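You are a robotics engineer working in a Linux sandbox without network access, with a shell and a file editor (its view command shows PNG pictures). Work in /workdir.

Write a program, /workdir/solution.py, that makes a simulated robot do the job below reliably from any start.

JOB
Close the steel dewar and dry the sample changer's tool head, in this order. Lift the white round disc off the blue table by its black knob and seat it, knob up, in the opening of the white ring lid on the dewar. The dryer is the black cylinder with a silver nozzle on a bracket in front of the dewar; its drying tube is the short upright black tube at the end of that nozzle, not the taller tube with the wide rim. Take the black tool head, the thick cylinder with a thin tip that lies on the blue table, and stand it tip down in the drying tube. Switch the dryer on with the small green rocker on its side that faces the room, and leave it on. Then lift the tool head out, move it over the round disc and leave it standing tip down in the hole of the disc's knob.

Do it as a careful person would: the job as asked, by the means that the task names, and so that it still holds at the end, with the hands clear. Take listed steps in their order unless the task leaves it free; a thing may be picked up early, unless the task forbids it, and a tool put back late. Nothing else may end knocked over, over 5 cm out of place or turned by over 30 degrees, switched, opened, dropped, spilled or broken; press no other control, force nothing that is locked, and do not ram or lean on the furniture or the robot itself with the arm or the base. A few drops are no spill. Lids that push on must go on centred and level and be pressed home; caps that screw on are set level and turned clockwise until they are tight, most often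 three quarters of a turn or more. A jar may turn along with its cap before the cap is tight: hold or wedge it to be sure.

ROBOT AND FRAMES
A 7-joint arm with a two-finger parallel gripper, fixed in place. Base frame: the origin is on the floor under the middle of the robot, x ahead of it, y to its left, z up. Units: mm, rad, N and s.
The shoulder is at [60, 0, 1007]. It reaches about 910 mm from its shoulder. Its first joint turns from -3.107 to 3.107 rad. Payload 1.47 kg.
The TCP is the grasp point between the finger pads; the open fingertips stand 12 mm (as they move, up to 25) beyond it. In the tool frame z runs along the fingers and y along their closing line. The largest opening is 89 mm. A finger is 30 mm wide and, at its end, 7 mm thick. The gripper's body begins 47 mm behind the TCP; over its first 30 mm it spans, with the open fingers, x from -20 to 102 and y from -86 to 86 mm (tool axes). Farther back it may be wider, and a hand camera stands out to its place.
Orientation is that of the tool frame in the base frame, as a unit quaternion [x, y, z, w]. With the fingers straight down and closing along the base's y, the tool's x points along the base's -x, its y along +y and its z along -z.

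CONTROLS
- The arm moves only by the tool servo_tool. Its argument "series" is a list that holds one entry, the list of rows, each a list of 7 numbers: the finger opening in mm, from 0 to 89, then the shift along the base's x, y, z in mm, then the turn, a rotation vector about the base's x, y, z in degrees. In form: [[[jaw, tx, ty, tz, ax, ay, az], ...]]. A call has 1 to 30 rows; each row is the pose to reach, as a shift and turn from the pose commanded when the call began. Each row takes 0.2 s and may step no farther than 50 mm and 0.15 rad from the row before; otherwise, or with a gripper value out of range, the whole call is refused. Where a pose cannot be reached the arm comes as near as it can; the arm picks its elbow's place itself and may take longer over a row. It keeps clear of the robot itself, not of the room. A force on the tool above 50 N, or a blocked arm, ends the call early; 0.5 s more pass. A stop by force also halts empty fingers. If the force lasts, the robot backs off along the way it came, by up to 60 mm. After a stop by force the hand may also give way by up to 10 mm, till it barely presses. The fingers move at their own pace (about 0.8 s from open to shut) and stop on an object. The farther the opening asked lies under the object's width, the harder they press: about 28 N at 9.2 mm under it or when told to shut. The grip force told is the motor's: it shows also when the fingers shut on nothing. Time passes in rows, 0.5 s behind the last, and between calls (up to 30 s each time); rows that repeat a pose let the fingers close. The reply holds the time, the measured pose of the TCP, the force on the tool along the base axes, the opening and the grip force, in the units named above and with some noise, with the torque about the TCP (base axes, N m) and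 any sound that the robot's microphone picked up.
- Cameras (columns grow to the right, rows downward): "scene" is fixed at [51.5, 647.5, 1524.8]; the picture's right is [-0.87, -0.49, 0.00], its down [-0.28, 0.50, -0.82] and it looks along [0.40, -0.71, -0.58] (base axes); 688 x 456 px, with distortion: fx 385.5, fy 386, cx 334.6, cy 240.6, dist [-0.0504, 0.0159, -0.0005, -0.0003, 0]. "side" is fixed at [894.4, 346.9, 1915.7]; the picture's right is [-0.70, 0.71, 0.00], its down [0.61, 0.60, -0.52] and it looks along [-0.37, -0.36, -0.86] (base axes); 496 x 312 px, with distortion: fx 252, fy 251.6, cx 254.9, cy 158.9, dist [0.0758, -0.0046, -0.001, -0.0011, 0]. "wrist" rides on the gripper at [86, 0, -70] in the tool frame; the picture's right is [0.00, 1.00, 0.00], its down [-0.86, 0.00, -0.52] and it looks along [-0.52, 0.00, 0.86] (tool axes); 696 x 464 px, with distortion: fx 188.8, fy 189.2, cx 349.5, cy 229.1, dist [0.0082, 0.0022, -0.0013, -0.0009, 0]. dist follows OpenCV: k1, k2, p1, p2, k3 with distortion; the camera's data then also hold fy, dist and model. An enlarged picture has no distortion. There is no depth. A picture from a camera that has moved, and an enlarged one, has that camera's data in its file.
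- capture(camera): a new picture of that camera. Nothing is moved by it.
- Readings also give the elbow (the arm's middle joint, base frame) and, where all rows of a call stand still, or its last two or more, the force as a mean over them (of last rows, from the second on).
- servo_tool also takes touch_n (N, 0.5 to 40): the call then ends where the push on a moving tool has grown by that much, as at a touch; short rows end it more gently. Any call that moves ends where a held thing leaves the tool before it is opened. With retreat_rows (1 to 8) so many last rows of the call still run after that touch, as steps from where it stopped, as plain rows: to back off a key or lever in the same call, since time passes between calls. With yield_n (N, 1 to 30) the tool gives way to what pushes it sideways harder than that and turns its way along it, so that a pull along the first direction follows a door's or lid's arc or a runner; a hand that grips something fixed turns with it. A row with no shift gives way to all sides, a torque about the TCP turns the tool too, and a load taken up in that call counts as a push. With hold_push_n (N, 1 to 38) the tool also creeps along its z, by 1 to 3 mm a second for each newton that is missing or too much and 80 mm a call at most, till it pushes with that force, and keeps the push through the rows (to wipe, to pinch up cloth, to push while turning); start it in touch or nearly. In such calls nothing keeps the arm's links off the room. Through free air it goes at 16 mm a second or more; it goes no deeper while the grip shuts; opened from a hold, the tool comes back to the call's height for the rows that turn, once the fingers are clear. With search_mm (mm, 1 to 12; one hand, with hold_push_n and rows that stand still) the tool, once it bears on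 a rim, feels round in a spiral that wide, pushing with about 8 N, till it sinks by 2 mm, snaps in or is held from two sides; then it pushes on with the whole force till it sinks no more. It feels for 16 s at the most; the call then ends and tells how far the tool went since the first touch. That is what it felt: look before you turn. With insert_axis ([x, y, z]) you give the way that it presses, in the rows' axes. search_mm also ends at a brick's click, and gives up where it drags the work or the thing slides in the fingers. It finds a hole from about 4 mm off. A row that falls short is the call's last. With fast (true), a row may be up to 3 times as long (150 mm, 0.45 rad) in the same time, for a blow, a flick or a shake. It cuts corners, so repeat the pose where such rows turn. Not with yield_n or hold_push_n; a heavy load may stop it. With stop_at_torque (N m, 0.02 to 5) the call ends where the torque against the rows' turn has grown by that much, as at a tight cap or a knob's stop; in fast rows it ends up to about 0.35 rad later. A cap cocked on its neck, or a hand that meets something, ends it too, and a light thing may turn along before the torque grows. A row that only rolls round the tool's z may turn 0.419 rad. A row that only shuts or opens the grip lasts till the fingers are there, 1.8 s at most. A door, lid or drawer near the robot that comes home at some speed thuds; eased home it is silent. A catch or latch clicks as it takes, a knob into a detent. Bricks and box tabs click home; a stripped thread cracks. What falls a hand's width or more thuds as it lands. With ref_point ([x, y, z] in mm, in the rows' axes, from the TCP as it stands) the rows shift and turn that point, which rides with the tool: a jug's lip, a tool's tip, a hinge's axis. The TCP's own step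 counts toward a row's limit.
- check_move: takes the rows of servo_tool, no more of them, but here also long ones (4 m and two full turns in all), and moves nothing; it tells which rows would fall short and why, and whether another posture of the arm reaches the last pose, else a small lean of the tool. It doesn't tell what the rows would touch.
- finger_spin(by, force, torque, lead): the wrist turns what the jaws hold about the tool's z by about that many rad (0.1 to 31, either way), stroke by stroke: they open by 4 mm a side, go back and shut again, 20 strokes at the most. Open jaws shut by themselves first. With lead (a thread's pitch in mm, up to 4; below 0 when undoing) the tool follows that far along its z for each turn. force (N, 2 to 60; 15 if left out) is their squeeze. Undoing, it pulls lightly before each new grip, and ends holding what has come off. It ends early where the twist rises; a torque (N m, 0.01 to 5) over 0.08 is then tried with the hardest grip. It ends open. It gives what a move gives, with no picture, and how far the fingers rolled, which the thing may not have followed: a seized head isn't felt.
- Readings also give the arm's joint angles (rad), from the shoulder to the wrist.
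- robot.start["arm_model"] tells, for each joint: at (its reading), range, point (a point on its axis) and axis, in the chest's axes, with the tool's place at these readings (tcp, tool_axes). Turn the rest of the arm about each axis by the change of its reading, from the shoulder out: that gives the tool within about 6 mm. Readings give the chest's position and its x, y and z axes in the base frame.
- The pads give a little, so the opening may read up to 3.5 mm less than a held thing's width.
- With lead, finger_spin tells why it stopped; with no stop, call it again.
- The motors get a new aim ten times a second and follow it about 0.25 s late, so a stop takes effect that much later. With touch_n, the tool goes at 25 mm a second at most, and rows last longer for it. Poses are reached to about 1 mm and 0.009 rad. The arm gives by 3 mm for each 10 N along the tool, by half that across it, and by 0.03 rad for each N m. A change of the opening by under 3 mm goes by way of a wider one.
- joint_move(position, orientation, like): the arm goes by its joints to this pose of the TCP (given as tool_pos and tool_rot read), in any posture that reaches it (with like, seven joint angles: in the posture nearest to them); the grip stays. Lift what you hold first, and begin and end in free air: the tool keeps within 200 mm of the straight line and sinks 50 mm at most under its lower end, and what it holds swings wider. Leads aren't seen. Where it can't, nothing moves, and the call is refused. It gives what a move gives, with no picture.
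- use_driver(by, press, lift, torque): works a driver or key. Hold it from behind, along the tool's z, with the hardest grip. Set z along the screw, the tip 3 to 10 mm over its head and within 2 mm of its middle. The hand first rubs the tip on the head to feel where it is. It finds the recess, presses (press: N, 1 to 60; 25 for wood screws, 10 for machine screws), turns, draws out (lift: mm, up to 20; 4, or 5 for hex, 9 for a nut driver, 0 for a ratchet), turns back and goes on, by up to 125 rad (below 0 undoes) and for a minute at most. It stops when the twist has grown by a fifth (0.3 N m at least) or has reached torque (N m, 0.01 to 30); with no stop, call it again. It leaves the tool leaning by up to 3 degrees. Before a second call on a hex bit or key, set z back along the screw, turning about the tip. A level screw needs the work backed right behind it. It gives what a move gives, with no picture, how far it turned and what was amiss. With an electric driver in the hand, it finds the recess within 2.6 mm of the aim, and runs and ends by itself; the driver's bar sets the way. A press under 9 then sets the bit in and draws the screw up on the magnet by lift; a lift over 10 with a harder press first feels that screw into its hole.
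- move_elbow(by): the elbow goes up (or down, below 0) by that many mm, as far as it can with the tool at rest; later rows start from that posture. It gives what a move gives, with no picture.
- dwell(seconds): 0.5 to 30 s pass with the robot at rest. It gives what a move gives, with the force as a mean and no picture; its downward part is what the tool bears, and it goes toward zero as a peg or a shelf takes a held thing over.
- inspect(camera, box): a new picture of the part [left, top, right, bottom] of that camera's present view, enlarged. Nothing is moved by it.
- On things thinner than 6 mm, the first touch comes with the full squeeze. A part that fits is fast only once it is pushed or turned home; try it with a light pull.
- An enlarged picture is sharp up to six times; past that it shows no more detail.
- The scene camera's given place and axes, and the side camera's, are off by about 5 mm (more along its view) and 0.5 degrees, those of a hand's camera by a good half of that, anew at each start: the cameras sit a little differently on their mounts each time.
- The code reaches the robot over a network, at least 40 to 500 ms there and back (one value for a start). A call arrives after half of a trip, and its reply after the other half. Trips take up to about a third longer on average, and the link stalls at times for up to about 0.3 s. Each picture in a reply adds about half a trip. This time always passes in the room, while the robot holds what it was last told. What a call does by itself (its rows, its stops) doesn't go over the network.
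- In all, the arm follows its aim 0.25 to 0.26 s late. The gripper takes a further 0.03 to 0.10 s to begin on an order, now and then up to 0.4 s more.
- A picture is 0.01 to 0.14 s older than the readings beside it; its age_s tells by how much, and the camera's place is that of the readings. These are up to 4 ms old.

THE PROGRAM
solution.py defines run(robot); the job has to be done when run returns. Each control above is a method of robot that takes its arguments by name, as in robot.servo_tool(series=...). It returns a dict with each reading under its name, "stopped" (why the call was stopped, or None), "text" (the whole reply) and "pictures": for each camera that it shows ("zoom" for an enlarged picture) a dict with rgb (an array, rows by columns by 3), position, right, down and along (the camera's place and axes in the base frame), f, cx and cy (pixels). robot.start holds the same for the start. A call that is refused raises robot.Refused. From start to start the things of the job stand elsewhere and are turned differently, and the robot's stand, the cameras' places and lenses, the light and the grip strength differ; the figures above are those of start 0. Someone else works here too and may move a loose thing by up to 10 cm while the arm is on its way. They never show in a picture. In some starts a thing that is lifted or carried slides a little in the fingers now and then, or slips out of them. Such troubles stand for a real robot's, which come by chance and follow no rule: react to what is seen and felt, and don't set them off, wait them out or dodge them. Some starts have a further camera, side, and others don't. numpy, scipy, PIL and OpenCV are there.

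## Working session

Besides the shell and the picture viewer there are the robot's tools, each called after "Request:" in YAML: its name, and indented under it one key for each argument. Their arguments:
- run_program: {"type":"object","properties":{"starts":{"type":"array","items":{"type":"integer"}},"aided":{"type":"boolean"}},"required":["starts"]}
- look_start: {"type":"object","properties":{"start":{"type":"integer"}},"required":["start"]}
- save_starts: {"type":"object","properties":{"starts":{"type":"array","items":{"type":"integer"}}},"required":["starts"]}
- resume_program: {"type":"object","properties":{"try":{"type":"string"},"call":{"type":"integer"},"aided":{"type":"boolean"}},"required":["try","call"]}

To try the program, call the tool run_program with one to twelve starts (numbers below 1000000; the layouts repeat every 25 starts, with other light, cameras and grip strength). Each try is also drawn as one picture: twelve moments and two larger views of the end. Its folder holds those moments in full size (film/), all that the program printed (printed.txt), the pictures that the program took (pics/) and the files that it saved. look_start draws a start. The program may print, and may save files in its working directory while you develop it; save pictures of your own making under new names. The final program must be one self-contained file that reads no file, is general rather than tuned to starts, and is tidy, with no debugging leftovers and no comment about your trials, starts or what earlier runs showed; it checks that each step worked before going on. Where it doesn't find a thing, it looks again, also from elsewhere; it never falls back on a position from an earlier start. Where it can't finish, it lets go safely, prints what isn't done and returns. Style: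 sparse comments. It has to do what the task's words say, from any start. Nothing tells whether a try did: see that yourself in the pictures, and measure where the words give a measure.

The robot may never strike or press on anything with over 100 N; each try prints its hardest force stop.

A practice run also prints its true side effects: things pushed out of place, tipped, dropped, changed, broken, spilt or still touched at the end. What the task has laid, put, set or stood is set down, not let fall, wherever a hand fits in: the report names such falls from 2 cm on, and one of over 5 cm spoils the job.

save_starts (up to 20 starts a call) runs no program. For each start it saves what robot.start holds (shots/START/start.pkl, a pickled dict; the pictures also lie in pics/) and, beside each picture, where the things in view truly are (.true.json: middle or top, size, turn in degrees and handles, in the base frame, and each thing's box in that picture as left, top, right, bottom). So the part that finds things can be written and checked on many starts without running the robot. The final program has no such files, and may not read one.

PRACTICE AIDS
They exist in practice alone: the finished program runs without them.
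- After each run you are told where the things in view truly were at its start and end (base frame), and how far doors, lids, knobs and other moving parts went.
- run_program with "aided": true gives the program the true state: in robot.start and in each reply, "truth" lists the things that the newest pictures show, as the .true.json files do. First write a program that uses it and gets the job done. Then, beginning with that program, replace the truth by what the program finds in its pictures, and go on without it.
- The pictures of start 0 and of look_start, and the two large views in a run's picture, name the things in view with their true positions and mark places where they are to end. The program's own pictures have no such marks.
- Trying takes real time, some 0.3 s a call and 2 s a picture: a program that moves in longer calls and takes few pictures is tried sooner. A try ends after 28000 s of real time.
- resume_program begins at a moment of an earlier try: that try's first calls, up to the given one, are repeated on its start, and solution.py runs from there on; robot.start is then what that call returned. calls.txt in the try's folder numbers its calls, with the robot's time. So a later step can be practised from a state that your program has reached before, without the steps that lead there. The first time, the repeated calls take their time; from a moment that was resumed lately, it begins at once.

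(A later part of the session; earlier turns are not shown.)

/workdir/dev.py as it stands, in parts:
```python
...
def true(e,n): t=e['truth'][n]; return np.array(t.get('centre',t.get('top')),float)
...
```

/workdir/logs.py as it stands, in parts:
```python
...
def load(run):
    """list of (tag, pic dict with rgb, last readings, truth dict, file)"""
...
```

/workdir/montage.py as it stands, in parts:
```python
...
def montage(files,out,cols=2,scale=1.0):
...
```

```bash
cd /workdir && cat src/d_job.py; cat src/dev_spy.py src/dev_wrap.py; cat tr.py seat.py
```

```text
def lying(place, azimuth):
    """The tool head on the table: it rests on its thick end and its tip."""
    return Pose(at_height(place, TABLE + 16), aim(azimuth, 83)[:, 2])


class Job:
    def __init__(self, robot):
        self.robot = robot
        self.arm = Arm(robot)
        self.eye = Eye(robot, self.arm)
        self.lid = self.tube = self.knob = self.along_table = None
        self.disc_hints, self.tool_hints = [], []
        self.tool_hole = None  # the hole in which the tool head may be standing
        self.taken_at = None  # the hand's pose when it shut on what it holds

    def sightings(self, thing, height):
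        """Where the first pictures seem to show a thing, the likeliest place first."""
        poses = Pose(grid(at_height(self.arm.model.shoulder, height), 820, thing.step))
        scores = [thing.sketch.match(Picture(data), poses, 0.9 * thing.step)
                  for data in self.robot.start["pictures"].values()]
        return [Pose(poses.origin[score.argmax()]) for score in sorted(scores, key=np.max, reverse=True)]

    def find_lid(self):
        rough = self.eye.locate(LID, self.sightings(LID, SEAT))
        self.lid = self.eye.calibrate(Pose(at_height(rough.origin, SEAT))).origin
        self.disc_hints = self.sightings(DISC, TABLE)

    def find_tube(self):
        tube = self.eye.locate(TUBE, [Pose(at_height(self.lid + 450 * heading(self.along_table + 150), MOUTH))])
        self.eye.face(tube.origin, -20, 40, 240)
        tube = self.eye.measure(TUBE, tube, half=6)
        if tube is None:
            raise Trouble("the drying tube is not where it was first seen")
        self.tube = tube.origin

    def seat_disc(self):
        arm = self.arm
        if not arm.holding:
            disc = self.eye.locate(DISC, self.disc_hints)
            if self.along_table is None:
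                self.along_table = bearing(disc.origin - self.lid)
                self.tool_hints = [lying(self.lid + 600 * heading(self.along_table), 0)]
            self.take_disc(disc)
        try:
            self.lay_disc()
        finally:
            below = Pose(at_height(arm.pos, TABLE))
            self.disc_hints = [Pose(self.lid), below] if norm((arm.pos - self.lid)[:2]) < 280 else [below]
        self.eye.face(self.lid, 0, 30, 250)
        disc = self.eye.measure(DISC, Pose(self.lid))
        if disc is None or norm(disc.origin - self.lid) > 4 or angle(disc.axis, UP) > 2:
            raise Trouble("the disc does not lie in its seat")
        self.knob = at_height(disc.origin, SEAT + KNOB_TOP)

    def take_disc(self, disc):
        """The knob is a cone that holds only at its foot, so the fingertips go down onto the disc."""
        arm, tips = self.arm, fingertip(80)
        self.disc_hints = [disc] + self.disc_hints[-1:]
        outward = disc.origin - self.lid
        rot = aim(bearing(outward) if norm(outward) > 200 else arm.radial(disc.origin), 0)
        rot = arm.leaned(disc.at(DISC_TOP + tips), rot)
        arm.go(arm.within_reach(disc.at(DISC_TOP + tips + 90), rot), rot)
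        arm.grip(80)
        disc = self.eye.measure(DISC, disc)
        if disc is None:
            raise Trouble("the disc is no longer where it was")
        grasp = disc.origin + DISC_TOP * UP - tips * rot[:, 2]
        arm.move(arm.within_reach(grasp + 45 * UP, rot))
        arm.move(grasp + 28 * UP, step=10)
        touched = arm.feel(-36 * UP, 3, step=3)
        there = self.eye.measure(DISC, disc, half=6)
        if not touched or there is None or norm((there.origin - disc.origin)[:2]) > 4 or arm.pos[2] > grasp[2] + 6:
            raise Trouble("the knob is not between the fingers")
        arm.line(arm.commanded[0] - 2 * UP)
        self.shut()
        arm.move(arm.pos + 20 * UP, step=4)
        if not 66 < arm.opening < 76 or arm.weight() < 1.2:
            arm.feel(-22 * UP, 3)
            arm.grip(OPEN)
            raise Trouble("the knob slid out of the fingers")

    def lay_disc(self):
        arm = self.arm
        level = aim(bearing(arm.rot[:, 0]), 0)
        if arm.pos[2] < SEAT:
            arm.move(self.beside_dewar(arm.pos), step=10)
            arm.move(self.beside_dewar(arm.within_reach(at_height(arm.pos, SEAT + 80), level)), level, step=15)
        arm.move(arm.within_reach(self.lid + 80 * UP, level), level, step=15)
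        arm.move(self.lid + 52 * UP, arm.leaned(self.lid + 52 * UP, level), step=10)
        held = (self.eye.held_disc().origin - arm.pos) @ arm.rot
        rot = arm.leaned(self.lid - level @ held, level)
        seated = self.lid - rot @ held
        arm.move(seated + 14 * UP, rot, step=5)
        arm.feel(-22 * UP, 4)
        if arm.pos[2] > seated[2] + 12:
            arm.move(arm.pos + 15 * UP, step=5)
            raise Trouble("the disc met something above its seat")
        arm.grip(82)
        arm.move(arm.within_reach(arm.pos + 40 * UP, rot), step=10)
        arm.grip(OPEN)

    def beside_dewar(self, pos):
        """The nearest place at which the held disc can rise past the dewar's flange."""
        outward = at_height(pos - self.lid, 0)
        return pos + max(0.0, 360 - norm(outward)) * unit(outward)

    def shut(self):
        self.arm.grip(SHUT)
        self.taken_at = self.arm.pos, self.arm.rot

    def stand_tool_in_tube(self):
        self.stand_tool(self.tube)

    def stand_tool_in_knob(self):
        self.stand_tool(self.knob)

    def stand_tool(self, hole):
        if not self.arm.holding:
            self.take_tool()
        try:
            self.insert_tool(hole)
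        finally:
            self.tool_hints = self.tool_hints[-1:]
        if self.eye.standing_tool(hole) is None:
            raise Trouble("the tool head does not stand in the hole")

    def upright_grasp(self, hole):
        return aim(self.arm.radial(hole) - 20, SLANT, 180)

    def stand_back(self, hole, rot):
        """A place behind the tool head in a hole, from which the camera sees all of it."""
        return hole - HEAD * UP - 35 * rot[:, 2] - 45 * heading(bearing(rot[:, 2]))

    def take_tool(self):
        arm, tool = self.arm, None
        if self.tool_hole is not None:
            rot = self.upright_grasp(self.tool_hole)
            arm.go(self.stand_back(self.tool_hole, rot), rot, CARRY)
            tool = self.eye.standing_tool(self.tool_hole)
        if tool:
            rot = swing(-UP, tool.axis) @ rot
            stopped = arm.line(tool.at(HEAD) - 5 * rot[:, 2], rot, step=10, touch=5)
        else:
            stopped = self.reach_lying_tool()
        if stopped:
            raise Trouble("the fingers met something on their way to the tool head")
        self.shut()
        if not 50 < arm.opening < 62:
            arm.grip(OPEN)
            raise Trouble("the fingers missed the tool head's thick end")
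        arm.move(arm.pos + 60 * UP, step=6)
        if not arm.holding or arm.weight() < 1.8:
            raise Trouble("the tool head did not come up with the hand")

    def reach_lying_tool(self):
        arm = self.arm
        tool = self.eye.locate(TOOL, self.tool_hints)
        self.tool_hints = [lying(tool.origin, 0)]
        for gap in (80, 0):
            rot = aim(bearing(tool.axis), 83 - SLANT)
            grasp = tool.at(HEAD) - (5 + gap) * rot[:, 2]
            if gap:
                arm.go(grasp, rot)
            elif arm.line(grasp, rot, step=10, touch=5):
                return True
            before, tool = tool, self.eye.measure(TOOL, tool, half=9)
            if tool is None or norm(tool.at(HEAD) - before.at(HEAD)) > 8:
                raise Trouble("the tool head is no longer where it was")
        return False

    def insert_tool(self, hole):
        arm = self.arm
        rot = self.upright_grasp(hole)
        arm.go(arm.within_reach(at_height(hole, CARRY), rot), rot, CARRY)
        for _ in range(4):
            tool = self.eye.held_tool()
            upright = swing(tool.axis, -UP)
            rot, inserted = upright @ arm.rot, hole + upright @ (arm.pos - tool.origin)
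            hover = arm.within_reach(inserted + (TIP + 55) * UP, rot)
            if angle(tool.axis, -UP) < 1.5 and norm(hover - arm.pos) < 10:
                break
            arm.move(hover, rot, step=15)
        arm.move(inserted + (TIP + 10) * UP, rot, step=10)
        arm.feel(-(TIP + 18) * UP, 4, step=3)
        if arm.pos[2] > inserted[2] + 12:
            raise Trouble("the tool head's tip missed the hole")
        self.tool_hole = hole
        arm.grip(OPEN)
        arm.rest(1)
        arm.move(arm.pos - 30 * rot[:, 2] - 45 * heading(bearing(rot[:, 2])), step=15)

    def find_rocker(self, rot, tips):
        """Triangulates the green rocker from two places in front of the dryer."""
        guess = at_height(self.tube + 160 * heading(self.along_table + 10), MOUTH - 65)
        back, rays = -heading(bearing(rot[:, 2])), []
        for out, up in ((110, 160), (100, 20), (130, 90), (70, 120)):
            self.arm.go(guess + out * back + up * UP - tips, rot, CLEAR if not rays else TABLE)
            picture = self.eye.zoom(Pose(guess), [0], 90)
            patch = green_patch(picture)
            if patch:
                rays.append((np.eye(3) - np.outer(patch[0], patch[0]), picture.eye))
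            if len(rays) == 2:
                rocker = np.linalg.solve(sum(a for a, _ in rays), sum(a @ eye for a, eye in rays))
                if all(norm(a @ (rocker - eye)) < 4 for a, eye in rays) and norm(rocker - guess) < 90:
                    return rocker
                rays.pop(0)
        raise Trouble("the green rocker is not to be found")

    def switch_on(self):
        """Presses the rocker's upper half, marked I, with the edge of the shut fingers."""
        arm = self.arm
        facing = bearing(self.lid - self.tube) - 58
        rot, inward = aim(facing - 12, 55), heading(facing)
        tips = rot @ [15, 0, fingertip(SHUT)]
        arm.move(arm.within_reach(at_height(arm.pos, CLEAR), arm.rot))
        arm.grip(SHUT)
        rocker = self.find_rocker(rot, tips)
        ready = rocker + 10 * UP - 70 * inward - tips
        arm.move(ready, rot)
        before = green_patch(self.eye.zoom(Pose(rocker), [0], 45))
        arm.move(ready + 54 * inward)
        arm.heard = ""
        arm.feel(24 * inward, 8, step=1.5)
        arm.move(ready)
        after = green_patch(self.eye.zoom(Pose(rocker), [0], 45))
        arm.move(ready - 20 * inward + 200 * UP)
        arm.grip(OPEN)
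        if "click" not in arm.heard and not (before and after and after[1] > 1.08 * before[1]):
            raise Trouble("the rocker did not tip over")
        arm.rest(10)

    def clear_hand(self):
        self.arm.move(self.arm.pos - 60 * heading(bearing(self.arm.rot[:, 2])) + 40 * UP)

    def recover(self):
        """Leaves the hand empty and free, unless it still holds its load."""
        arm = self.arm
        arm.rest(1)
        if not arm.holding:
            arm.grip(OPEN)
            arm.line(arm.pos - 50 * arm.rot[:, 2], step=10)

    def put_back(self):
        """Sets a held thing down where it was taken up, and lifts the hand."""
        arm = self.arm
        if arm.holding:
            pos, rot = self.taken_at
            arm.go(arm.within_reach(pos + 100 * UP, rot), rot, CARRY)
            arm.move(pos + 60 * UP)
            arm.feel(-70 * UP, 4, step=3)
        self.arm.grip(OPEN)
        arm.move(arm.pos - 50 * arm.rot[:, 2], step=10)

    def attempt(self, step, tries=6):
        for _ in range(tries):
            try:
                step()
                return True
            except (Trouble, self.robot.Refused) as trouble:
                print(f"{step.__name__.replace('_', ' ')}: {trouble}")
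                self.recover()
        return False


def run(robot):
    job = Job(robot)
    steps = [job.find_lid, job.seat_disc, job.find_tube, job.stand_tool_in_tube, job.switch_on,
             job.stand_tool_in_knob, job.clear_hand]
    for done, step in enumerate(steps):
        if not job.attempt(step):
            job.attempt(job.put_back, tries=1)
            print("Not done:", ", ".join(step.__name__.replace("_", " ") for step in steps[done:]))
            return
    print("The dewar is closed, the dryer is on and the tool head stands in the disc's knob.")

import pickle as _pickle
_TRACE = []
def trace(*a): _TRACE.append(' '.join(str(x) for x in a))
class Spy:
    def __init__(self, robot):
        self.r = robot; self.Refused = robot.Refused; self.start = dict(robot.start); self.n = 0; self.log = []
        if 'arm_model' not in self.start: self.start.update(ARMSTART)
        self.truth = {t['name']: t for t in robot.start.get('truth', [])}
        self.tag = 'start'; self.last = robot.start
        self._keep('start', {}, robot.start)
    def _keep(self, name, kw, o):
        self.log.append(dict(call=name, tag=self.tag, kw={k: v for k, v in kw.items() if k != 'series'}, out={k: v for k, v in o.items() if k != 'pictures'},
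                             pics={k: {**{a: b for a, b in p.items() if a != 'rgb'}, 'png': cv2.imencode('.jpg', p['rgb'], [1, 98, cv2.IMWRITE_JPEG_SAMPLING_FACTOR, cv2.IMWRITE_JPEG_SAMPLING_FACTOR_444])[1] if SAVE_PICS else None} for k, p in o.get('pictures', {}).items()}, last={k: v for k, v in self.last.items() if k not in ('pictures', 'truth')}))
    def save(self):
        _pickle.dump(self.log, open('log.pkl', 'wb')); open('trace.txt', 'w').write('\n'.join(_TRACE) + '\n')
    def __getattr__(self, name):
        def call(**kw):
            self.n += 1
            try: o = getattr(self.r, name)(**kw)
            except self.r.Refused as e:
                trace('#%d %s REFUSED %s' % (self.n, name, e)); raise
            self.truth.update({t['name']: t for t in o.get('truth', [])})
            if 'tool_pos' in o:
                self.last = o
                extra = [l for l in o['text'].splitlines() if l.startswith(('heard', 'out of'))]
                trace('#%d %s t=%.0f p=%s F=%s o=%s q=%s %s %s' % (self.n, name[:5], o['t'], o['tool_pos'], o['ft_force'], o['opening'], np.round(o['joint angles'], 2).tolist(), (o['stopped'] or '')[:90], extra or ''))
            else:
                trace('#%d %s %s' % (self.n, name, self.tag), *['| %s %s t%s y%s' % (t['name'], t.get('centre'), t.get('tilt'), t.get('yaw')) for t in o.get('truth', []) if t['name'] in ('round disc', 'tool head')])
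            self._keep(name, kw, o)
            return o
        return call
SAVE_PICS = False

import sys as _sys, time as _time, traceback as _tb
def _r(v): return np.round(np.asarray(v, float), 1).tolist()
def _instrument():
    best = Shape.best
    def traced(self, picture, poses, reach, slack):
        pose, q = best(self, picture, poses, reach, slack)
        trace('      BEST %s q=%.2f' % (_sys._getframe(1).f_code.co_name, q), *([] if pose is None else [_r(pose.origin), 'tilt %.1f az %.0f' % (min(angle(pose.axis, UP), angle(pose.axis, -UP)), bearing(pose.axis))]))
        return pose, q
    Shape.best = traced
    def wrap_method(cls, name):
        f = getattr(cls, name)
        def g(self, *a, **k):
            old = self.robot.tag; self.robot.tag = name + ('-' + a[0].name.split()[-1] if a and isinstance(a[0], Thing) else '')
            if name not in ('measure', 'held_tool', 'held_disc', 'standing_tool'): trace('>>', self.robot.tag)
            try:
                out = f(self, *a, **k)
                if name == 'calibrate': trace('      CAL', _r(out.origin), np.round(self.error, 2).tolist(), self.robot.truth.get('ring lid seat', {}).get('top'))
                if name == 'find_rocker': trace('      ROCKER', _r(out), self.robot.truth.get('dryer switch', {}).get('centre'))
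                return out
            except Exception as e:
                if cls is Job and name in ('find_lid', 'find_tube', 'seat_disc', 'stand_tool', 'switch_on', 'clear_hand', 'put_back'): trace('!! %s after call %d: %s' % (name, self.robot.n, e))
                raise
            finally: self.robot.tag = old
        g.__name__ = name
        setattr(cls, name, g)
    for n in ('locate', 'measure', 'calibrate', 'held_tool', 'held_disc', 'standing_tool'): wrap_method(Eye, n)
    for n in ('find_lid', 'find_tube', 'seat_disc', 'take_disc', 'lay_disc', 'stand_tool', 'take_tool', 'insert_tool', 'switch_on', 'find_rocker', 'clear_hand', 'recover', 'put_back'): wrap_method(Job, n)
_instrument()
_run = run
def run(robot):
    robot = Spy(robot)
    try: _run(robot)
    finally: robot.save()
import sys,re
# tr.py run [from-pattern [lines]] : compact trace
L=open('runs/'+sys.argv[1]+'/trace.txt').read().splitlines()
if len(sys.argv)>2:
    k=[i for i,l in enumerate(L) if re.search(sys.argv[2],l)]; k=k[0] if k else 0
    L=L[max(0,k-int(sys.argv[4]) if len(sys.argv)>4 else k):k+(int(sys.argv[3]) if len(sys.argv)>3 else 40)]
for l in L:
    l=re.sub(r' q=\[.*?\]','',l).replace('stopped in row','STOP').replace('the force on the tool changed by as much as was asked; the commanded po','touch').replace(', ',' ')
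    print(l[:170])
import sys,glob,re
for run in sorted(sum([glob.glob('runs/'+a+'*') for a in sys.argv[1:]],[])):
    L=open(run+'/trace.txt').read().splitlines()
    cal=[l for l in L if 'CAL' in l][-1]; print(run[5:],cal.strip().replace(', ',' '))
    for i,l in enumerate(L):
        if 'BEST held_disc' in l:
            f=lambda s:re.search(r'p=(\[.*?\]) F=(\[.*?\])',s)
            tr=re.search(r'round disc (\[.*?\] t\d+)',L[i-1]); out=['held',l.split()[2],re.search(r'\[.*?\]',l).group(0),tr.group(1) if tr else '','| stop']
            for k in range(i+1,min(len(L),i+16)):
                if 'stopped' in L[k] and f(L[k]): out+=[f(L[k]).group(1)]
                if 'BEST measure' in L[k]:
                    tr=re.search(r'round disc (\[.*?\] t\d+)',L[k-1]); out+=['| seen',L[k].split('measure')[1].split(' az')[0],tr.group(1) if tr else '']; break
            print('   ',' '.join(out).replace(', ',' ').replace('.0 ',' ').replace('.0]',']'))
```

View /workdir/start0/pics/000_scene.png

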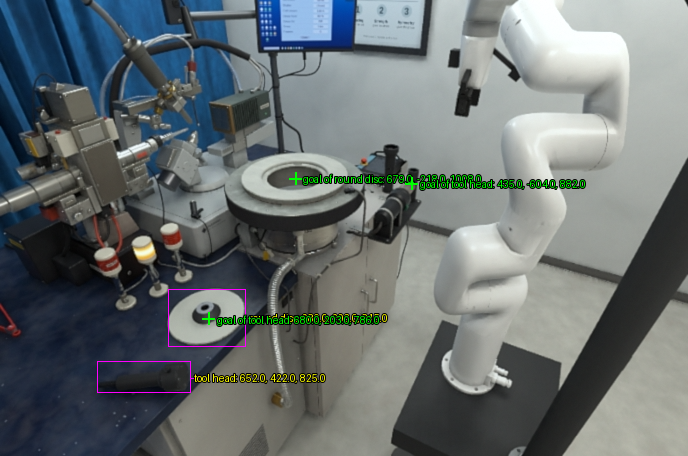

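```bash
cd /workdir && ls runs | tail -32 | tr '\n' ' '; echo; ls runs/019_start2 runs/019_start2/film; cat dev.py; cat src/exp2.py; cat montage.py
```

```text
013_start19 013_start4 014_start1 014_start10 014_start3 014_start4 014_start5 014_start6 014_start7 014_start9 015_start7 016_start10 016_start4 017_start10 017_start2 017_start4 018_start0 018_start9 019_start1 019_start2 019_start3 019_start4 019_start5 019_start6 019_start7 019_start8 020_start2 020_start29 020_start4 020_start6 021_start2 021_start4 
runs/019_start2:
calls.txt
film
film.png
log.pkl
pics
printed.txt
solution.py
trace.txt

runs/019_start2/film:
00_0s.png
01_19s.png
02_44s.png
03_62s.png
04_82s.png
05_101s.png
06_114s.png
07_140s.png
08_166s.png
09_199s.png
10_248s.png
11_290s.png
import glob, time, logs, pickle
for f in ('src/a_base.py','src/b_arm.py','src/c_vision.py'): exec(compile(open(f).read(),f,'exec'))
from montage import montage
np.set_printoptions(precision=2,suppress=True,linewidth=170)
def pic(e,mount=None):
    p=Picture(logs.rgb(e)); del e['pic']['rgb']
    return p.remount(mount) if mount is not None and e['name'] in('wrist','zoom') else p
def draw(p,*items,scale=1):
    im=np.ascontiguousarray(p.rgb[...,::-1].astype(np.uint8)); im=cv2.resize(im,None,fx=scale,fy=scale,interpolation=cv2.INTER_CUBIC)
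    for k,(sh,pose) in enumerate(items):
        for u in p.project(sh.outline(pose,p.eye)[0]): cv2.circle(im,tuple(int(v) for v in np.round(((u+.5)*scale-.5)*16)),16,[(0,0,255),(0,255,0),(255,0,255)][k%3],-1,cv2.LINE_AA,4)
    return im
def true(e,n): t=e['truth'][n]; return np.array(t.get('centre',t.get('top')),float)
def calib(run):
    L=logs.load(run); E=[e for e in L if e['tag'] in('lid0','lid1','lid2','lid3')]
    return L,LID.fit([pic(e) for e in E],Pose(true(E[0],'ring lid seat')+[2,-2,0]),(20,.1,.01,.01),8,(5,.5))
import os
_cal={}
if os.path.exists('cal.pkl'): _cal=pickle.load(open('cal.pkl','rb'))
def mount(run):
    if run not in _cal: _cal[run]=calib(run)[1][2]; pickle.dump(_cal,open('cal.pkl','wb'))
    return logs.load(run),_cal[run]
def runmount(run):
    import re
    l=[l for l in open(run+'/trace.txt') if 'CAL' in l][-1]
    return np.array(eval(re.findall(r'\[.*?\]',l)[1]))
def hand(e): return np.array(e['last']['tool_pos']),Rotation.from_quat(e['last']['tool_rot']).as_matrix()

def _run(robot):
    job = Job(robot); arm = job.arm; T = robot.truth
    job.find_lid()
    disc = job.eye.locate(DISC, job.disc_hints); home = disc.origin
    def inhand():
        robot.capture(camera='wrist'); t = T['round disc']
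        return '%s t%d o%.1f' % (_r((np.array(t['centre']) - arm.pos) @ arm.rot), t['tilt'], arm.opening)
    for cycle in range(6):
        try:
            job.take_disc(job.eye.locate(DISC, job.disc_hints)); t0 = arm.state['t']
            level = aim(bearing(arm.rot[:, 0]), 0)
            up = job.beside_dewar(arm.within_reach(at_height(home, SEAT + 80), level))
            low = job.beside_dewar(home + 46 * UP)
            if arm.pos[2] < SEAT: arm.move(job.beside_dewar(arm.pos), step=10)
            else: arm.move(at_height(arm.pos, SEAT + 80), step=10)
            arm.move(up, level, step=15)
            arm.move(arm.within_reach(job.lid + 80 * UP, level), level, step=15)
            arm.move(up, level, step=15)
            arm.move(low, level, step=15)
            print(cycle, 'kept', inhand(), '%.0fs' % (arm.state['t'] - t0))
            arm.feel(-25 * UP, 3); arm.grip(OPEN); arm.move(arm.pos + 40 * UP)
            job.disc_hints = [Pose(at_height(arm.pos, TABLE))]
        except Trouble as e:
            print(cycle, 'LOST', str(e)[:70], _r(arm.pos), '%.0fs' % (arm.state['t'] - t0 if 't0' in dir() else 0))
            job.recover(); robot.capture(camera='wrist'); c = np.array(T['round disc']['centre']); job.disc_hints = [Pose(c - 15.5 * UP)]
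import sys,cv2,numpy as np
def montage(files,out,cols=2,scale=1.0):
    ims=[cv2.imread(f) if isinstance(f,str) else f for f in files]
    ims=[cv2.resize(i,None,fx=scale,fy=scale,interpolation=cv2.INTER_AREA if scale<1 else cv2.INTER_CUBIC) for i in ims]
    h=max(i.shape[0] for i in ims); w=max(i.shape[1] for i in ims)
    rows=(len(ims)+cols-1)//cols
    M=np.zeros((rows*h,cols*w,3),np.uint8)
    for k,i in enumerate(ims):
        M[k//cols*h:k//cols*h+i.shape[0],k%cols*w:k%cols*w+i.shape[1]]=i
    cv2.imwrite(out,M)
if __name__=='__main__':
    montage(sys.argv[4:],sys.argv[1],int(sys.argv[2]),float(sys.argv[3]))
```

```bash
cd /workdir && ls runs/019_start2/pics | grep png | head -30 | tr '\n' ' '; python3 tr.py 019_start2 take_disc 60
```

```text
000_scene.png 000_side.png 000_wrist.png 004_wrist.png 005_zoom.png 008_zoom.png 010_zoom.png 013_zoom.png 015_zoom.png 019_wrist.png 020_zoom.png 025_zoom.png 030_zoom.png 047_wrist.png 048_zoom.png 052_zoom.png 057_zoom.png 067_zoom.png 077_zoom.png 079_wrist.png 080_zoom.png 083_zoom.png 087_wrist.png 088_zoom.png 092_zoom.png 095_zoom.png 106_zoom.png 110_zoom.png 117_zoom.png 124_zoom.png >> take_disc
#17 joint t=36 p=[276.5 486.8 1159.8] F=[1.2 1.2 -0.7] o=88.6  
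#18 servo t=40 p=[288.8 513.4 914.7] F=[-0.3 0.7 0.5] o=88.6  
#19 servo t=41 p=[288.6 513.6 915.0] F=[-0.4 0.2 0.8] o=80.0  
#20 inspect measure-disc | round disc [288.0 515.0 815.0] t0 y-36.0 | tool head [56.0 724.0 825.0] t83 y-45.0
      BEST measure q=0.96 [288.2 514.5 800.1] tilt 0.1 az 3
#21 servo t=44 p=[287.9 513.5 869.8] F=[-1.0 0.2 -0.2] o=80.0  
#22 servo t=45 p=[288.1 514.4 851.7] F=[-0.4 0.9 -1.2] o=80.0  
#23 servo t=48 p=[288.9 515.1 823.6] F=[-0.4 0.0 0.4] o=80.0 STOP 13: touch 
#24 inspect measure-disc | round disc [288.0 515.0 815.0] t0 y-36.0 | tool head [56.0 724.0 825.0] t83 y-45.0
      BEST measure q=0.76 [288.0 514.6 800.2] tilt 0.5 az 132
#25 servo t=50 p=[288.7 514.6 823.4] F=[-0.9 -2.2 2.8] o=80.7  
#26 servo t=51 p=[289.2 516.0 826.7] F=[0.3 0.4 8.5] o=70.4  
#27 servo t=54 p=[289.0 515.2 846.2] F=[-0.3 0.2 -2.2] o=70.4  
#28 dwell t=56 p=[289.2 515.4 846.3] F=[0.3 1.0 -2.4] o=70.4  
>> lay_disc
#29 servo t=57 p=[265.1 535.8 847.2] F=[-0.3 -0.3 -1.8] o=70.4  
#30 servo t=62 p=[263.6 536.7 1087.9] F=[0.3 -0.4 -2.9] o=70.4  
#31 servo t=66 p=[438.7 370.9 1090.2] F=[1.4 -0.8 -0.4] o=3.2 STOP 18: the held thing left the tool; the commanded pose is now the measured on 
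!! seat_disc after call 31: a move was stopped: STOP 18: the held thing left the tool; the commanded pose is now the measured one
>> recover
#32 dwell t=68 p=[437.7 372.0 1090.6] F=[-0.5 1.8 -0.4] o=0.0  
#33 servo t=70 p=[437.7 372.0 1090.6] F=[0.1 0.2 0.3] o=88.9  
#34 servo t=72 p=[437.0 373.1 1141.0] F=[1.1 -0.1 -0.5] o=88.9  
>> seat_disc
>> locate-disc
#35 joint t=76 p=[446.3 238.7 1213.9] F=[-0.2 0.5 0.4] o=88.9  
#36 capture locate-disc | round disc [434.0 375.0 1034.0] t0 y-34.0 | tool head [56.0 724.0 825.0] t83 y-45.0
#37 inspect measure-disc | round disc [434.0 375.0 1034.0] t0 y-34.0 | tool head [56.0 724.0 825.0] t83 y-45.0
      BEST measure q=0.91 [433.5 374.6 1018.2] tilt 0.2 az 52
>> take_disc
#38 joint t=80 p=[433.4 375.0 1131.8] F=[0.2 0.3 0.0] o=88.9  
#39 servo t=81 p=[433.8 375.1 1132.2] F=[0.6 0.0 -0.5] o=80.0  
#40 inspect measure-disc | round disc [434.0 375.0 1034.0] t0 y-34.0 | tool head [56.0 724.0 825.0] t83 y-45.0
      BEST measure q=0.84 [433.6 374.5 1018.7] tilt 0.0 az -61
#41 servo t=84 p=[433.1 374.0 1087.2] F=[-1.1 0.1 -0.2] o=80.0  
#42 servo t=85 p=[432.5 374.6 1070.1] F=[-1.1 0.1 -0.1] o=80.0  
#43 servo t=88 p=[433.5 373.0 1042.1] F=[0.4 -0.6 -0.1] o=80.0 STOP 12: touch 
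#44 inspect measure-disc | round disc [434.0 375.0 1034.0] t0 y-34.0 | tool head [56.0 724.0 825.0] t83 y-45.0
      BEST measure q=0.67 [433.7 374.9 1018.7] tilt 0.5 az 43
#45 servo t=90 p=[434.3 373.7 1042.0] F=[-0.3 -1.4 3.5] o=80.0  
#46 servo t=92 p=[434.1 374.8 1044.8] F=[0.2 0.0 6.7] o=71.0  
#47 servo t=94 p=[434.5 377.0 1064.2] F=[0.4 0.0 -3.9] o=71.0  
#48 dwell t=96 p=[434.5 376.8 1064.7] F=[0.0 -0.4 -3.4] o=71.0  
>> lay_disc
#49 servo t=99 p=[527.1 291.7 1088.4] F=[0.3 -0.3 -2.5] o=71.0  
#50 servo t=100 p=[528.0 291.4 1060.0] F=[-0.5 -0.3 -1.8] o=71.0  
#51 dwell t=102 p=[527.8 291.9 1060.1] F=[-0.1 0.3 -1.8] o=71.0  
#52 inspect held_disc | round disc [528.0 292.0 1049.0] t0 y-34.0 | tool head [56.0 724.0 825.0] t83 y-45.0
      BEST held_disc q=0.60 [528.1 292.3 1033.8] tilt 0.3 az -131
#53 servo t=104 p=[527.3 291.1 1048.0] F=[-0.7 -0.7 -1.4] o=71.0  
#54 servo t=107 p=[527.5 290.7 1034.7] F=[0.1 0.5 -2.4] o=71.0 STOP 11: touch 
#55 servo t=109 p=[527.1 291.2 1034.7] F=[-0.2 0.3 0.0] o=81.4  
#56 servo t=111 p=[526.5 292.2 1074.3] F=[0.4 0.1 0.4] o=81.2  
#57 servo t=112 p=[526.4 292.1 1074.3] F=[-0.4 0.0 0.0] o=88.9  
#58 servo t=114 p=[525.6 293.5 1157.4] F=[-0.3 -0.4 0.0] o=88.9  
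#59 joint t=117 p=[468.9 253.6 1151.5] F=[0.8 -0.2 0.0] o=88.9  
#60 inspect measure-disc | round disc [528.0 291.0 1023.0] t0 y-34.0 | tool head [56.0 724.0 825.0] t83 y-45.0
      BEST measure q=0.96 [527.9 290.2 1007.8] tilt 0.4 az 66
>> find_tube
```

```bash
cd /workdir && python3 -c "
from montage import montage
montage(['runs/019_start2/pics/%s_zoom.png'%k for k in ('020','025','030','067')],'/tmp/m.png',2,0.9)"
```

```text
(no output)
```

View /tmp/m.png

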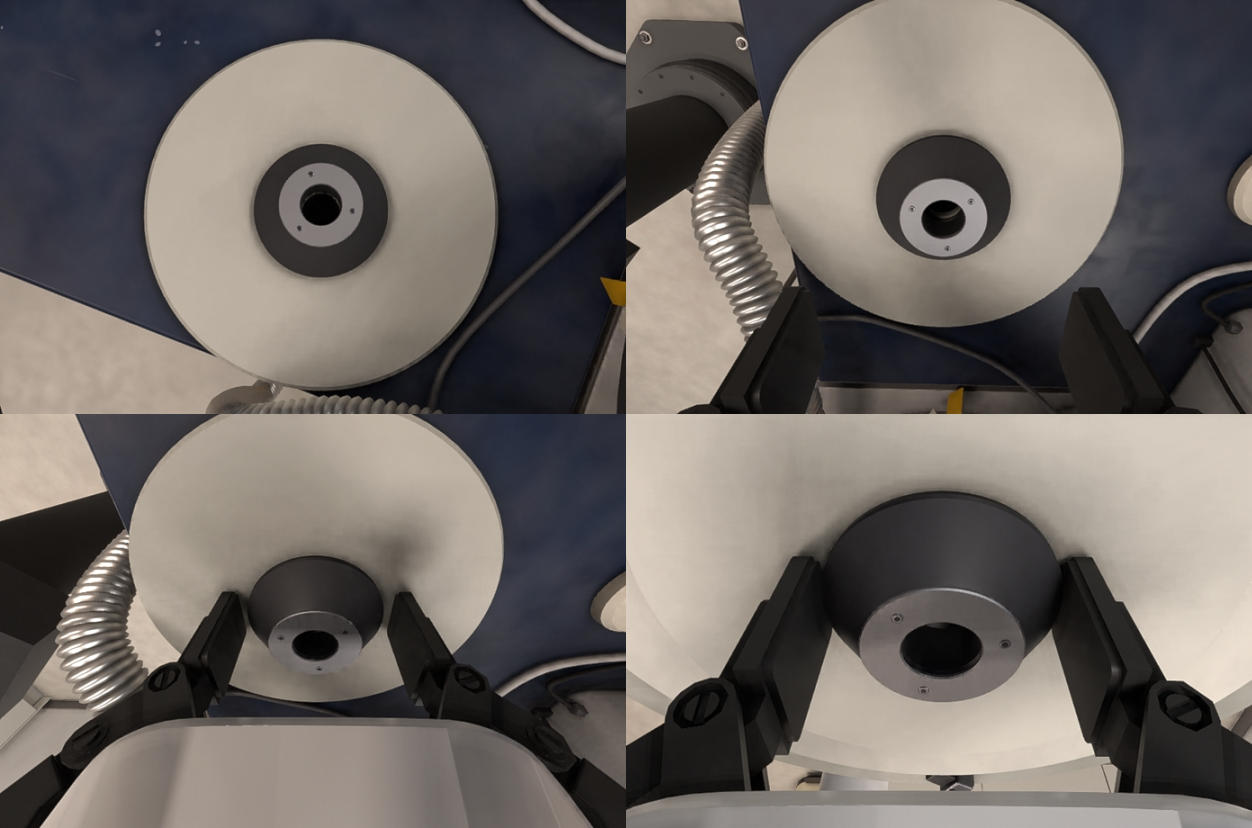

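```bash
cd /workdir && cat > slide.py <<'EOF'
import sys,glob,re,pickle,numpy as np
from scipy.spatial.transform import Rotation as R
for run in sorted(sum([glob.glob('runs/'+a+'*') for a in sys.argv[1:]],[])):
    L=pickle.load(open(run+'/log.pkl','rb'))
    g=max(e['out'].get('gripper_force',0) for e in L)
    out=[]
    for e in L:
        if e['tag'] in('held_tool',) and e['call']=='inspect':
            t={t['name']:t for t in e['out'].get('truth',[])}.get('tool head')
            if t:
                p=np.array(e['last']['tool_pos']);r=R.from_quat(e['last']['tool_rot']).as_matrix()
                c=(np.array(t['centre'])-p)@r
                out.append('(%.0f,%.0f)'%(c[0],c[2]))
    d=[]
    for e in L:
        if e['tag'] in('held_disc',) and e['call']=='inspect':
            t={t['name']:t for t in e['out'].get('truth',[])}.get('round disc')
            if t:
                p=np.array(e['last']['tool_pos']);r=R.from_quat(e['last']['tool_rot']).as_matrix()
                c=(np.array(t['centre'])-p)@r
                d.append('(%.1f,%.1f,%.1f) o%.1f'%(*c,e['last']['opening']))
    print(run[5:],'grip',g,'tool',*out,'| disc',*d, '| lost',sum('left the tool' in (e['out'].get('stopped') or '') for e in L))
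EOF
python3 slide.py 018 019
```

```text
018_start0 grip 28.4 tool (51,59) (51,59) (51,60) | disc (-0.5,-0.8,12.7) o70.9 | lost 0
018_start9 grip 28.5 tool (54,65) (54,65) (54,67) (55,66) | disc (-1.0,-0.3,11.9) o70.7 | lost 0
019_start1 grip 28.4 tool (48,61) (48,61) (49,61) | disc (-0.3,0.0,10.8) o71.0 | lost 0
019_start2 grip 28.7 tool (51,60) (53,63) (49,60) | disc (0.2,0.1,11.1) o71.0 | lost 1
019_start3 grip 28.3 tool (52,63) (53,63) (48,60) | disc (-0.6,-0.0,11.3) o71.0 | lost 0
019_start4 grip 22.3 tool (53,67) (53,67) (50,59) | disc (2.5,0.4,12.4) o70.3 | lost 1
019_start5 grip 28.3 tool (46,63) (47,64) (51,60) | disc (0.4,0.1,11.0) o70.1 | lost 0
019_start6 grip 28.5 tool (50,60) (50,60) (48,60) | disc (-0.8,-0.0,10.8) o70.8 | lost 0
019_start7 grip 28.5 tool (52,59) (52,59) (52,63) | disc (-0.5,-0.0,12.0) o70.0 | lost 0
019_start8 grip 26.8 tool (38,69) (38,69) (44,67) | disc (-0.3,0.4,12.3) o70.7 | lost 0
```

```bash
cd /workdir && python3 - <<'EOF'
import json,glob
f=sorted(glob.glob('shots/0/pics/*scene*.true.json')+glob.glob('shots/0/*scene*.true.json'))[0]
for t in json.load(open(f)) if isinstance(json.load(open(f)),list) else json.load(open(f)).get('things',[]):
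    print({k:v for k,v in t.items() if k!='box'})
EOF
ls runs | head -40 | tr '\n' ' '; cat runs/020_start2/printed.txt; cat runs/020_start4/printed.txt
```

```text
{'name': 'round disc', 'centre': [680.0, 203.0, 815.0], 'size': [190.0, 190.0, 31.0], 'yaw': 91.0, 'tilt': 0, 'foot_top_z': [800.0, 831.0]}
{'name': 'ring lid seat', 'top': [679.0, -218.0, 1008.0], 'size': [192.0, 192.0], 'yaw': -90.0}
{'name': 'tool head', 'centre': [652.0, 422.0, 825.0], 'size': [66.0, 57.0, 185.0], 'yaw': -90.0, 'tilt': 83, 'foot_top_z': [776.0, 873.0]}
{'name': 'drying tube', 'top': [435.0, -604.0, 882.0], 'size': [29.0, 29.0], 'yaw': -90.0}
{'name': 'disc port', 'top': [680.0, 203.0, 786.0], 'size': [21.0, 21.0], 'yaw': 91.0}
003_start15 003_start2 003_start8 004_start13 005_start13 006_start13 007_start13 008_start13 009_start13 010_start13 011_start13 012_start13 013_start0 013_start19 013_start4 014_start1 014_start10 014_start3 014_start4 014_start5 014_start6 014_start7 014_start9 015_start7 016_start10 016_start4 017_start10 017_start2 017_start4 018_start0 018_start9 019_start1 019_start2 019_start3 019_start4 019_start5 019_start6 019_start7 019_start8 020_start2 0 kept [-0.2, -0.4, 11.9] t0 o70.2 23s
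1 LOST a move was stopped: stopped in row 24: the held thing left the tool; t [290.4, 511.3, 1090.2] 17s
2 LOST the disc is not to be found [60.7, -464.0, 1115.2] 74s
3 LOST the disc is not to be found [60.5, -464.0, 1114.9] 133s
4 LOST the disc is not to be found [60.1, -463.4, 1113.9] 191s
5 LOST the disc is not to be found [60.3, -463.2, 1115.3] 248s
0 kept [0.6, 2.9, 19.9] t7 o64.7 23s
1 LOST a move was stopped: stopped in row 8: the held thing left the tool; th [234.3, 616.6, 938.2] 4s
2 kept [-0.4, -0.5, 13.3] t1 o70.4 22s
3 LOST a move was stopped: stopped in row 7: the held thing left the tool; th [464.2, 401.9, 1089.4] 14s
4 LOST a move was stopped: stopped in row 12: the held thing left the tool; t [404.9, 441.4, 1089.9] 16s
5 kept [0.9, -0.2, 13.0] t0 o70.6 22s
```

```bash
cd /workdir && for r in 005 006 007 008 009 010 011 012; do echo "== $r"; head -c 900 runs/${r}_start13/printed.txt | cut -c1-200; done
```

```text
== 005
like [ 0.52 -0.01  0.05  1.52  0.    1.63 -0.48] 0.045815455319946415
jm t 4.0 p [449.8, 250.1, 1150.3] F [-0.3, -0.4, 0.4] T [-0.02, -0.03, -0.02] open 88.6 0.1 q [0.218, -0.009, 0.349, 1.522, 0.002, 1.63, -0.475] stop None []
go err [-0.8  0.7 -1.1] 0.23 t 7.4 p [640.8, 314.3, 901.1] F [-0.3, 0.1, 1.0] T [-0.01, -0.02, 0.0] open 88.6 0.0 q [0.319, 0.756, 0.286, 1.166, -0.208, 1.248, -0.452] stop None []
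like [ 0.46  0.74  0.05  1.18 -0.04  1.23 -0.53] 0.06463368447179224
jm t 9.5 p [639.9, 314.8, 899.2] F [0.1, 0.4, -0.4] T [-0.01, -0.01, 0.04] open 88.6 0.1 q [0.454, 0.738, 0.07, 1.176, -0.052, 1.23, -0.527] stop None []
go err [-0.1 -0.3 -1.3] 0.28 t 10.7 p [640.1, 315.3, 836.3] F [0.1, -0.1, 0.1] T [-0.01, -0.02, 0.0] open 88.6 0.2 q [0.452, 0.792, 0.07, 1.269, -0.058, 1.08, -0.513] stop None []
grip t 11.8 p [639.8, 315.2, 836.1] F [-0.2, -0.1, -0.8] T [0.0, -0.02, 0.0] open 88.6 0
== 006
like [ 0.22  0.14  0.11  1.4   0.03  1.58 -1.25] 0.12037778402196174
jm t 4.9 p [545.0, 169.5, 1130.2] F [-0.4, -0.5, 0.3] T [-0.01, -0.04, -0.02] open 88.6 0.1 q [0.215, 0.141, 0.112, 1.405, 0.031, 1.578, -1.25] stop None []
go err [-0.7 -0.4 -1. ] 0.08 t 7.4 p [605.7, 169.4, 852.5] F [-0.3, 0.5, 1.8] T [-0.04, -0.02, -0.01] open 80.0 0.1 q [0.194, 0.45, 0.105, 1.787, 0.005, 0.89, -1.286] stop None []
go err [ 0.  -0.4 -5.9] 0.44 t 10.6 p [605.0, 169.4, 824.4] F [-0.7, 0.9, 1.4] T [-0.03, -0.03, -0.03] open 80.0 0.4 q [0.192, 0.492, 0.105, 1.81, 0.003, 0.827, -1.283] stop stopped in row 12: the for
go err [0.  0.2 0.3] 0.24 t 11.6 p [605.0, 169.2, 826.6] F [-0.6, -0.1, -1.3] T [0.02, 0.02, 0.0] open 80.0 0.0 q [0.19, 0.49, 0.106, 1.808, 0.003, 0.833, -1.292] stop
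== 007
go err [0.  0.8 2.3] 0.48 t 69.2 p [450.0, 279.2, 1257.7] F [0.0, 0.1, -6.0] T [-0.08, 0.16, 0.02] open 56.1 27.7 q [0.286, -0.304, 0.278, 1.695, 0.063, 1.225, 0.045] stop None []
like [-1.21  0.55  0.03  0.72  0.33  1.37  2.53] 0.13332156480864785
Traceback (most recent call last):
  File "solution.py", line 100, in run
    b.jm([T[0],T[1],1240],R)
    ~~~~^^^^^^^^^^^^^^^^^^^^
  File "solution.py", line 77, in jm
    s.o=s.r.joint_move(position=[float(v) for v in p],orientation=Rot.from_matrix(R).as_quat().tolist(),like=[float(v) for v in like]); s.say('jm')
        ~~~~~~~~~~~~~~^^^^^^^^^^^^^^^^^^^^^^^^^^^^^^^^^^^^^^^^^^^^^^^^^^^^^^^^^^^^^^^^^^^^^^^^^^^^^^^^^^^^^^^^^^^^^^^
== 008
go err [0.6 0.3 0.2] 0.58 t 69.3 p [449.4, 279.7, 1259.8] F [-0.1, 1.0, -3.7] T [-0.1, 0.13, 0.0] open 56.2 27.5 q [0.286, -0.3, 0.281, 1.684, 0.056, 1.23, 0.051] stop None []
like [-1.21  0.55  0.03  0.72  0.33  1.37  2.53] 0.13332156480864785
jm t 72.6 p [631.7, -139.6, 1278.1] F [-0.1, 1.0, -3.6] T [0.06, 0.08, -0.02] open 56.2 28.0 q [-0.428, 0.12, 0.12, 1.203, 0.208, 1.304, 1.285] stop None []
Traceback (most recent call last):
  File "solution.py", line 105, in run
    b.jm([T[0],T[1],1240],R)
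    ~~~~^^^^^^^^^^^^^^^^^^^^
  File "solution.py", line 82, in jm
    s.o=s.r.joint_move(position=[float(v) for v in pp],orientation=Rot.from_matrix(RR).as_quat().tolist(),like=[
== 009
{'stopped': None, 'text': 'every row is in reach', 'every row is in reach': '', 'truth': [{'name': 'round disc', 'centre': [629.0, -218.0, 1023.0], 'size': [190.0, 190.0, 31.0], 'yaw': 78.0, 'tilt': 0
== 010
[{'name': 'tool head', 'centre': [383.0, -604.0, 1119.0], 'size': [66.0, 57.0, 185.0], 'yaw': -20.0, 'tilt': 1, 'foot_top_z': [1026.0, 1212.0]}]
tip off [-1.100e+00 -1.000e-01 -1.736e+02]
go err [-0.4 -2.2 -0.8] 0.31 t 77.7 p [386.5, -601.7, 1121.9] F [-0.3, 0.2, -4.5] T [-0.02, 0.04, 0.01] open 56.2 27.7 q [-1.154, 0.349, -0.016, 1.36, 0.419, 0.958, 2.368] stop None []
[{'name': 'tool head', 'centre': [384.0, -603.0, 1038.0], 'size': [66.0, 57.0, 185.0], 'yaw': -20.0, 'tilt': 0, 'foot_top_z': [946.0, 1131.0]}]
zoom 4.51 times; it has an f, cx and cy of its own
go err [0.1 2.3 0.6] 0.31 t 82.8 p [386.0, -606.2, 1062.5] F [-0.1, 0.1, -4.9] T [0.01, -0.01, -0.01] open 56.2 27.5 q [-1.148, 0.365, -0.014, 1.499, 0.468, 0.817, 2.292] stop None []
in t 84.7 p [386.3, -606.2, 1062.5] F [0.5, 0.6, -4.0] T [0.01, 0.03, 0.01] open 56.2 27.7 q [-1.148, 0.365, -0.014, 1.499, 0.469, 0.815, 2.292] sto
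== 011
go err [-0.3  0.   0.9] 0.31 t 77.7 p [387.5, -603.7, 1121.2] F [0.1, 1.0, -4.3] T [-0.01, 0.01, 0.0] open 56.2 27.5 q [-1.154, 0.358, -0.016, 1.349, 0.417, 0.962, 2.372] stop None []
go err [-0.7  0.3 -1.4] 0.31 t 79.8 p [387.9, -604.0, 1093.5] F [0.4, -0.4, -4.3] T [-0.01, 0.05, 0.02] open 56.2 27.4 q [-1.148, 0.356, -0.016, 1.429, 0.438, 0.888, 2.337] stop None []
go err [3.7 0.8 0.5] 0.43 t 83.3 p [397.5, -604.5, 1091.6] F [-1.1, -0.6, -4.6] T [-0.09, 0.18, -0.05] open 56.2 27.9 q [-1.138, 0.37, -0.012, 1.419, 0.442, 0.876, 2.337] stop stopped in row 13: the f
PROBE 10 [1, 0, 0] [ 10.3  -0.8 -10.5] True
go err [ 0.3 -0.5 -0.8] 0.68 t 84.4 p [386.9, -603.2, 1092.9] F [-0.4, 0.0, -3.5] T [0.0, 0.02, 0.01] open 56.2 27.2 q [-1.152, 0.349, -0.016, 1.443, 0.461, 
== 012
go err [-0.3  0.   0.9] 0.31 t 77.7 p [387.5, -603.7, 1121.2] F [0.1, 1.0, -4.3] T [-0.01, 0.01, 0.0] open 56.2 27.5 q [-1.154, 0.358, -0.016, 1.349, 0.417, 0.962, 2.372] stop None []
go err [-1.6  0.2 -1.2] 0.14 t 79.0 p [388.8, -603.9, 1067.3] F [-0.2, 1.2, -3.2] T [-0.01, 0.02, -0.03] open 56.2 28.0 q [-1.147, 0.356, -0.01, 1.503, 0.468, 0.813, 2.297] stop None []
go err [0.8 0.  0.5] 0.06 t 80.1 p [386.4, -603.7, 1065.6] F [-0.6, -0.1, -5.4] T [0.03, 0.03, 0.0] open 56.2 27.6 q [-1.148, 0.353, -0.012, 1.51, 0.471, 0.812, 2.292] stop None []
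go err [  0.6  -0.3 -24.7] 0.37 t 82.7 p [386.6, -603.4, 1056.8] F [0.2, -0.1, -1.8] T [-0.05, 0.0, 0.0] open 56.2 27.4 q [-1.147, 0.354, -0.01, 1.534, 0.485, 0.785, 2.276] stop stopped in row 9: the 
DOWN [0, 0, 0] 0 [ 
```

```bash
cd /workdir && cat runs/005_start13/printed.txt | sed 's/ q \[.*\] stop/ stop/' | cut -c1-170 | head -40; sed -n '/^def run/,$p' runs/005_start13/solution.py | head -50
```

```text
like [ 0.52 -0.01  0.05  1.52  0.    1.63 -0.48] 0.045815455319946415
jm t 4.0 p [449.8, 250.1, 1150.3] F [-0.3, -0.4, 0.4] T [-0.02, -0.03, -0.02] open 88.6 0.1 stop None []
go err [-0.8  0.7 -1.1] 0.23 t 7.4 p [640.8, 314.3, 901.1] F [-0.3, 0.1, 1.0] T [-0.01, -0.02, 0.0] open 88.6 0.0 stop None []
like [ 0.46  0.74  0.05  1.18 -0.04  1.23 -0.53] 0.06463368447179224
jm t 9.5 p [639.9, 314.8, 899.2] F [0.1, 0.4, -0.4] T [-0.01, -0.01, 0.04] open 88.6 0.1 stop None []
go err [-0.1 -0.3 -1.3] 0.28 t 10.7 p [640.1, 315.3, 836.3] F [0.1, -0.1, 0.1] T [-0.01, -0.02, 0.0] open 88.6 0.2 stop None []
grip t 11.8 p [639.8, 315.2, 836.1] F [-0.2, -0.1, -0.8] T [0.0, -0.02, 0.0] open 88.6 0.1 stop None []
go err [  0.   -0.2 -12.4] 0.28 t 15.7 p [640.0, 315.2, 812.4] F [-0.8, 0.3, 1.2] T [0.02, 0.05, 0.01] open 88.6 0.0 stop stopped in row 15: the force on the tool changed
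t: 15.7
tool_pos: [640.0, 315.2, 812.4]
tool_rot: [0.867, 0.498, 0.001, 0.0]
ft_force: [-0.8, 0.3, 1.2]
ft_torque: [0.02, 0.05, 0.01]
opening: 88.6
gripper_force: 0.0
joint angles: [0.45, 0.82, 0.07, 1.292, -0.059, 1.03, -0.513]
elbow: [283.2, 111.7, 1168.3]
joints allow a turn about the tool's z of: [4.014, -2.793]
chest position: [-0.1, -0.1, 1006.9]
chest axes: [[1.0, 0.0, 0.0], [0.0, 1.0, 0.0], [0.0, 0.0, 1.0]]
stopped in row 15: the force on the tool changed by as much as was asked; the commanded pose now lies on the row's line, as far along as the tool got
TOUCH 89 t 17.1 p [640.1, 315.1, 812.5] F [-0.1, -0.3, -0.7] T [-0.02, 0.0, 0.0] open 88.6 0.1 stop None []
go err [ 0.3  0.9 -0.2] 0.28 t 18.3 p [639.7, 314.1, 835.2] F [-0.1, 0.2, 0.1] T [0.0, -0.01, -0.03] open 88.6 0.0 stop None []
go err [ 0.4 -0.5  0.1] 0.16 t 19.9 p [639.6, 315.5, 834.9] F [-0.1, -0.2, -1.1] T [0.01, 0.01, 0.0] open 79.8 0.1 stop None []
grip t 21.0 p [639.6, 315.4, 834.7] F [-0.2, -0.6, 0.6] T [-0.02, 0.01, 0.03] open 79.8 0.1 stop None []
go err [ -0.3  -0.7 -15.6] 0.16 t 24.2 p [640.3, 315.7, 815.6] F [0.3, -0.7, 0.2] T [0.03, 0.01, 0.0] open 79.8 0.0 stop stopped in row 12: the force on the tool changed 
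t: 24.2
tool_pos: [640.3, 315.7, 815.6]
tool_rot: [0.865, 0.501, 0.0, 0.0]
ft_force: [0.3, -0.7, 0.2]
ft_torque: [0.03, 0.01, 0.0]
opening: 79.8
gripper_force: 0.0
joint angles: [0.449, 0.82, 0.075, 1.281, -0.063, 1.042, -0.52]
elbow: [285.6, 112.3, 1166.9]
joints allow a turn about the tool's z of: [4.014, -2.793]
chest position: [-0.1, -0.1, 1006.9]
chest axes: [[1.0, 0.0, 0.0], [0.0, 1.0, 0.0], [0.0, 0.0, 1.0]]
stopped in row 12: the force on the tool changed by as much as was asked; the commanded pose now lies on the row's line, as far along as the tool got
TOUCH 80 t 25.6 p [640.4, 315.8, 815.7] F [0.3, -0.6, 0.7] T [0.0, 0.01, -0.01] open 79.8 0.0 stop None []
def run(robot):
    b=Bot(robot)
    th={t['name']:t for t in robot.start['truth']}
    D=np.array(th['ring lid seat']['top']); K=np.array(th['round disc']['centre']); H=np.array(th['tool head']['centre']); T=np.array(th['drying tube']['top'])
    R=ori(60,0)
    P=np.array([640,315.,0])
    b.jm([450,250,1150],R)
    b.go(P+[0,0,900],R)
    b.jm(P+[0,0,900],R)
    for jaw in (89,80,72,57,28,0):
        b.go(P+[0,0,835],R,jaw=jaw); b.grip(jaw)
        b.go(P+[0,0,800],R,step=2,touch_n=3)
        print(b.o['text'])
        b.o=robot.dwell(seconds=0.5); b.say('TOUCH %d'%jaw)
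        b.go(P+[0,0,835],R)
        c=robot.capture(camera='wrist')
    b.go(P+[0,0,900],R,jaw=89)
    b.go([K[0],K[1],900],R)
    b.go([K[0],K[1],840],R,jaw=80)
    b.go([K[0],K[1],810],R,step=2,touch_n=3)
    b.o=robot.dwell(seconds=0.5); b.say('TOUCH disc')
    robot.capture(camera='wrist')
    b.go(b.p+[0,0,2.5],R)
    b.grip(0)
    robot.capture(camera='wrist')
    b.o=robot.dwell(seconds=0.5); b.say('gripped')
    b.go(b.p+[0,0,15],R,step=3)
    b.o=robot.dwell(seconds=3); b.say('lifted')
    o=robot.capture(camera='wrist'); print([t for t in o['truth'] if t['name']=='round disc'])
    b.zoom(b.p,120,'scene')
    b.o=robot.dwell(seconds=10); b.say('lifted')
    o=robot.capture(camera='wrist'); print([t for t in o['truth'] if t['name']=='round disc'])
```

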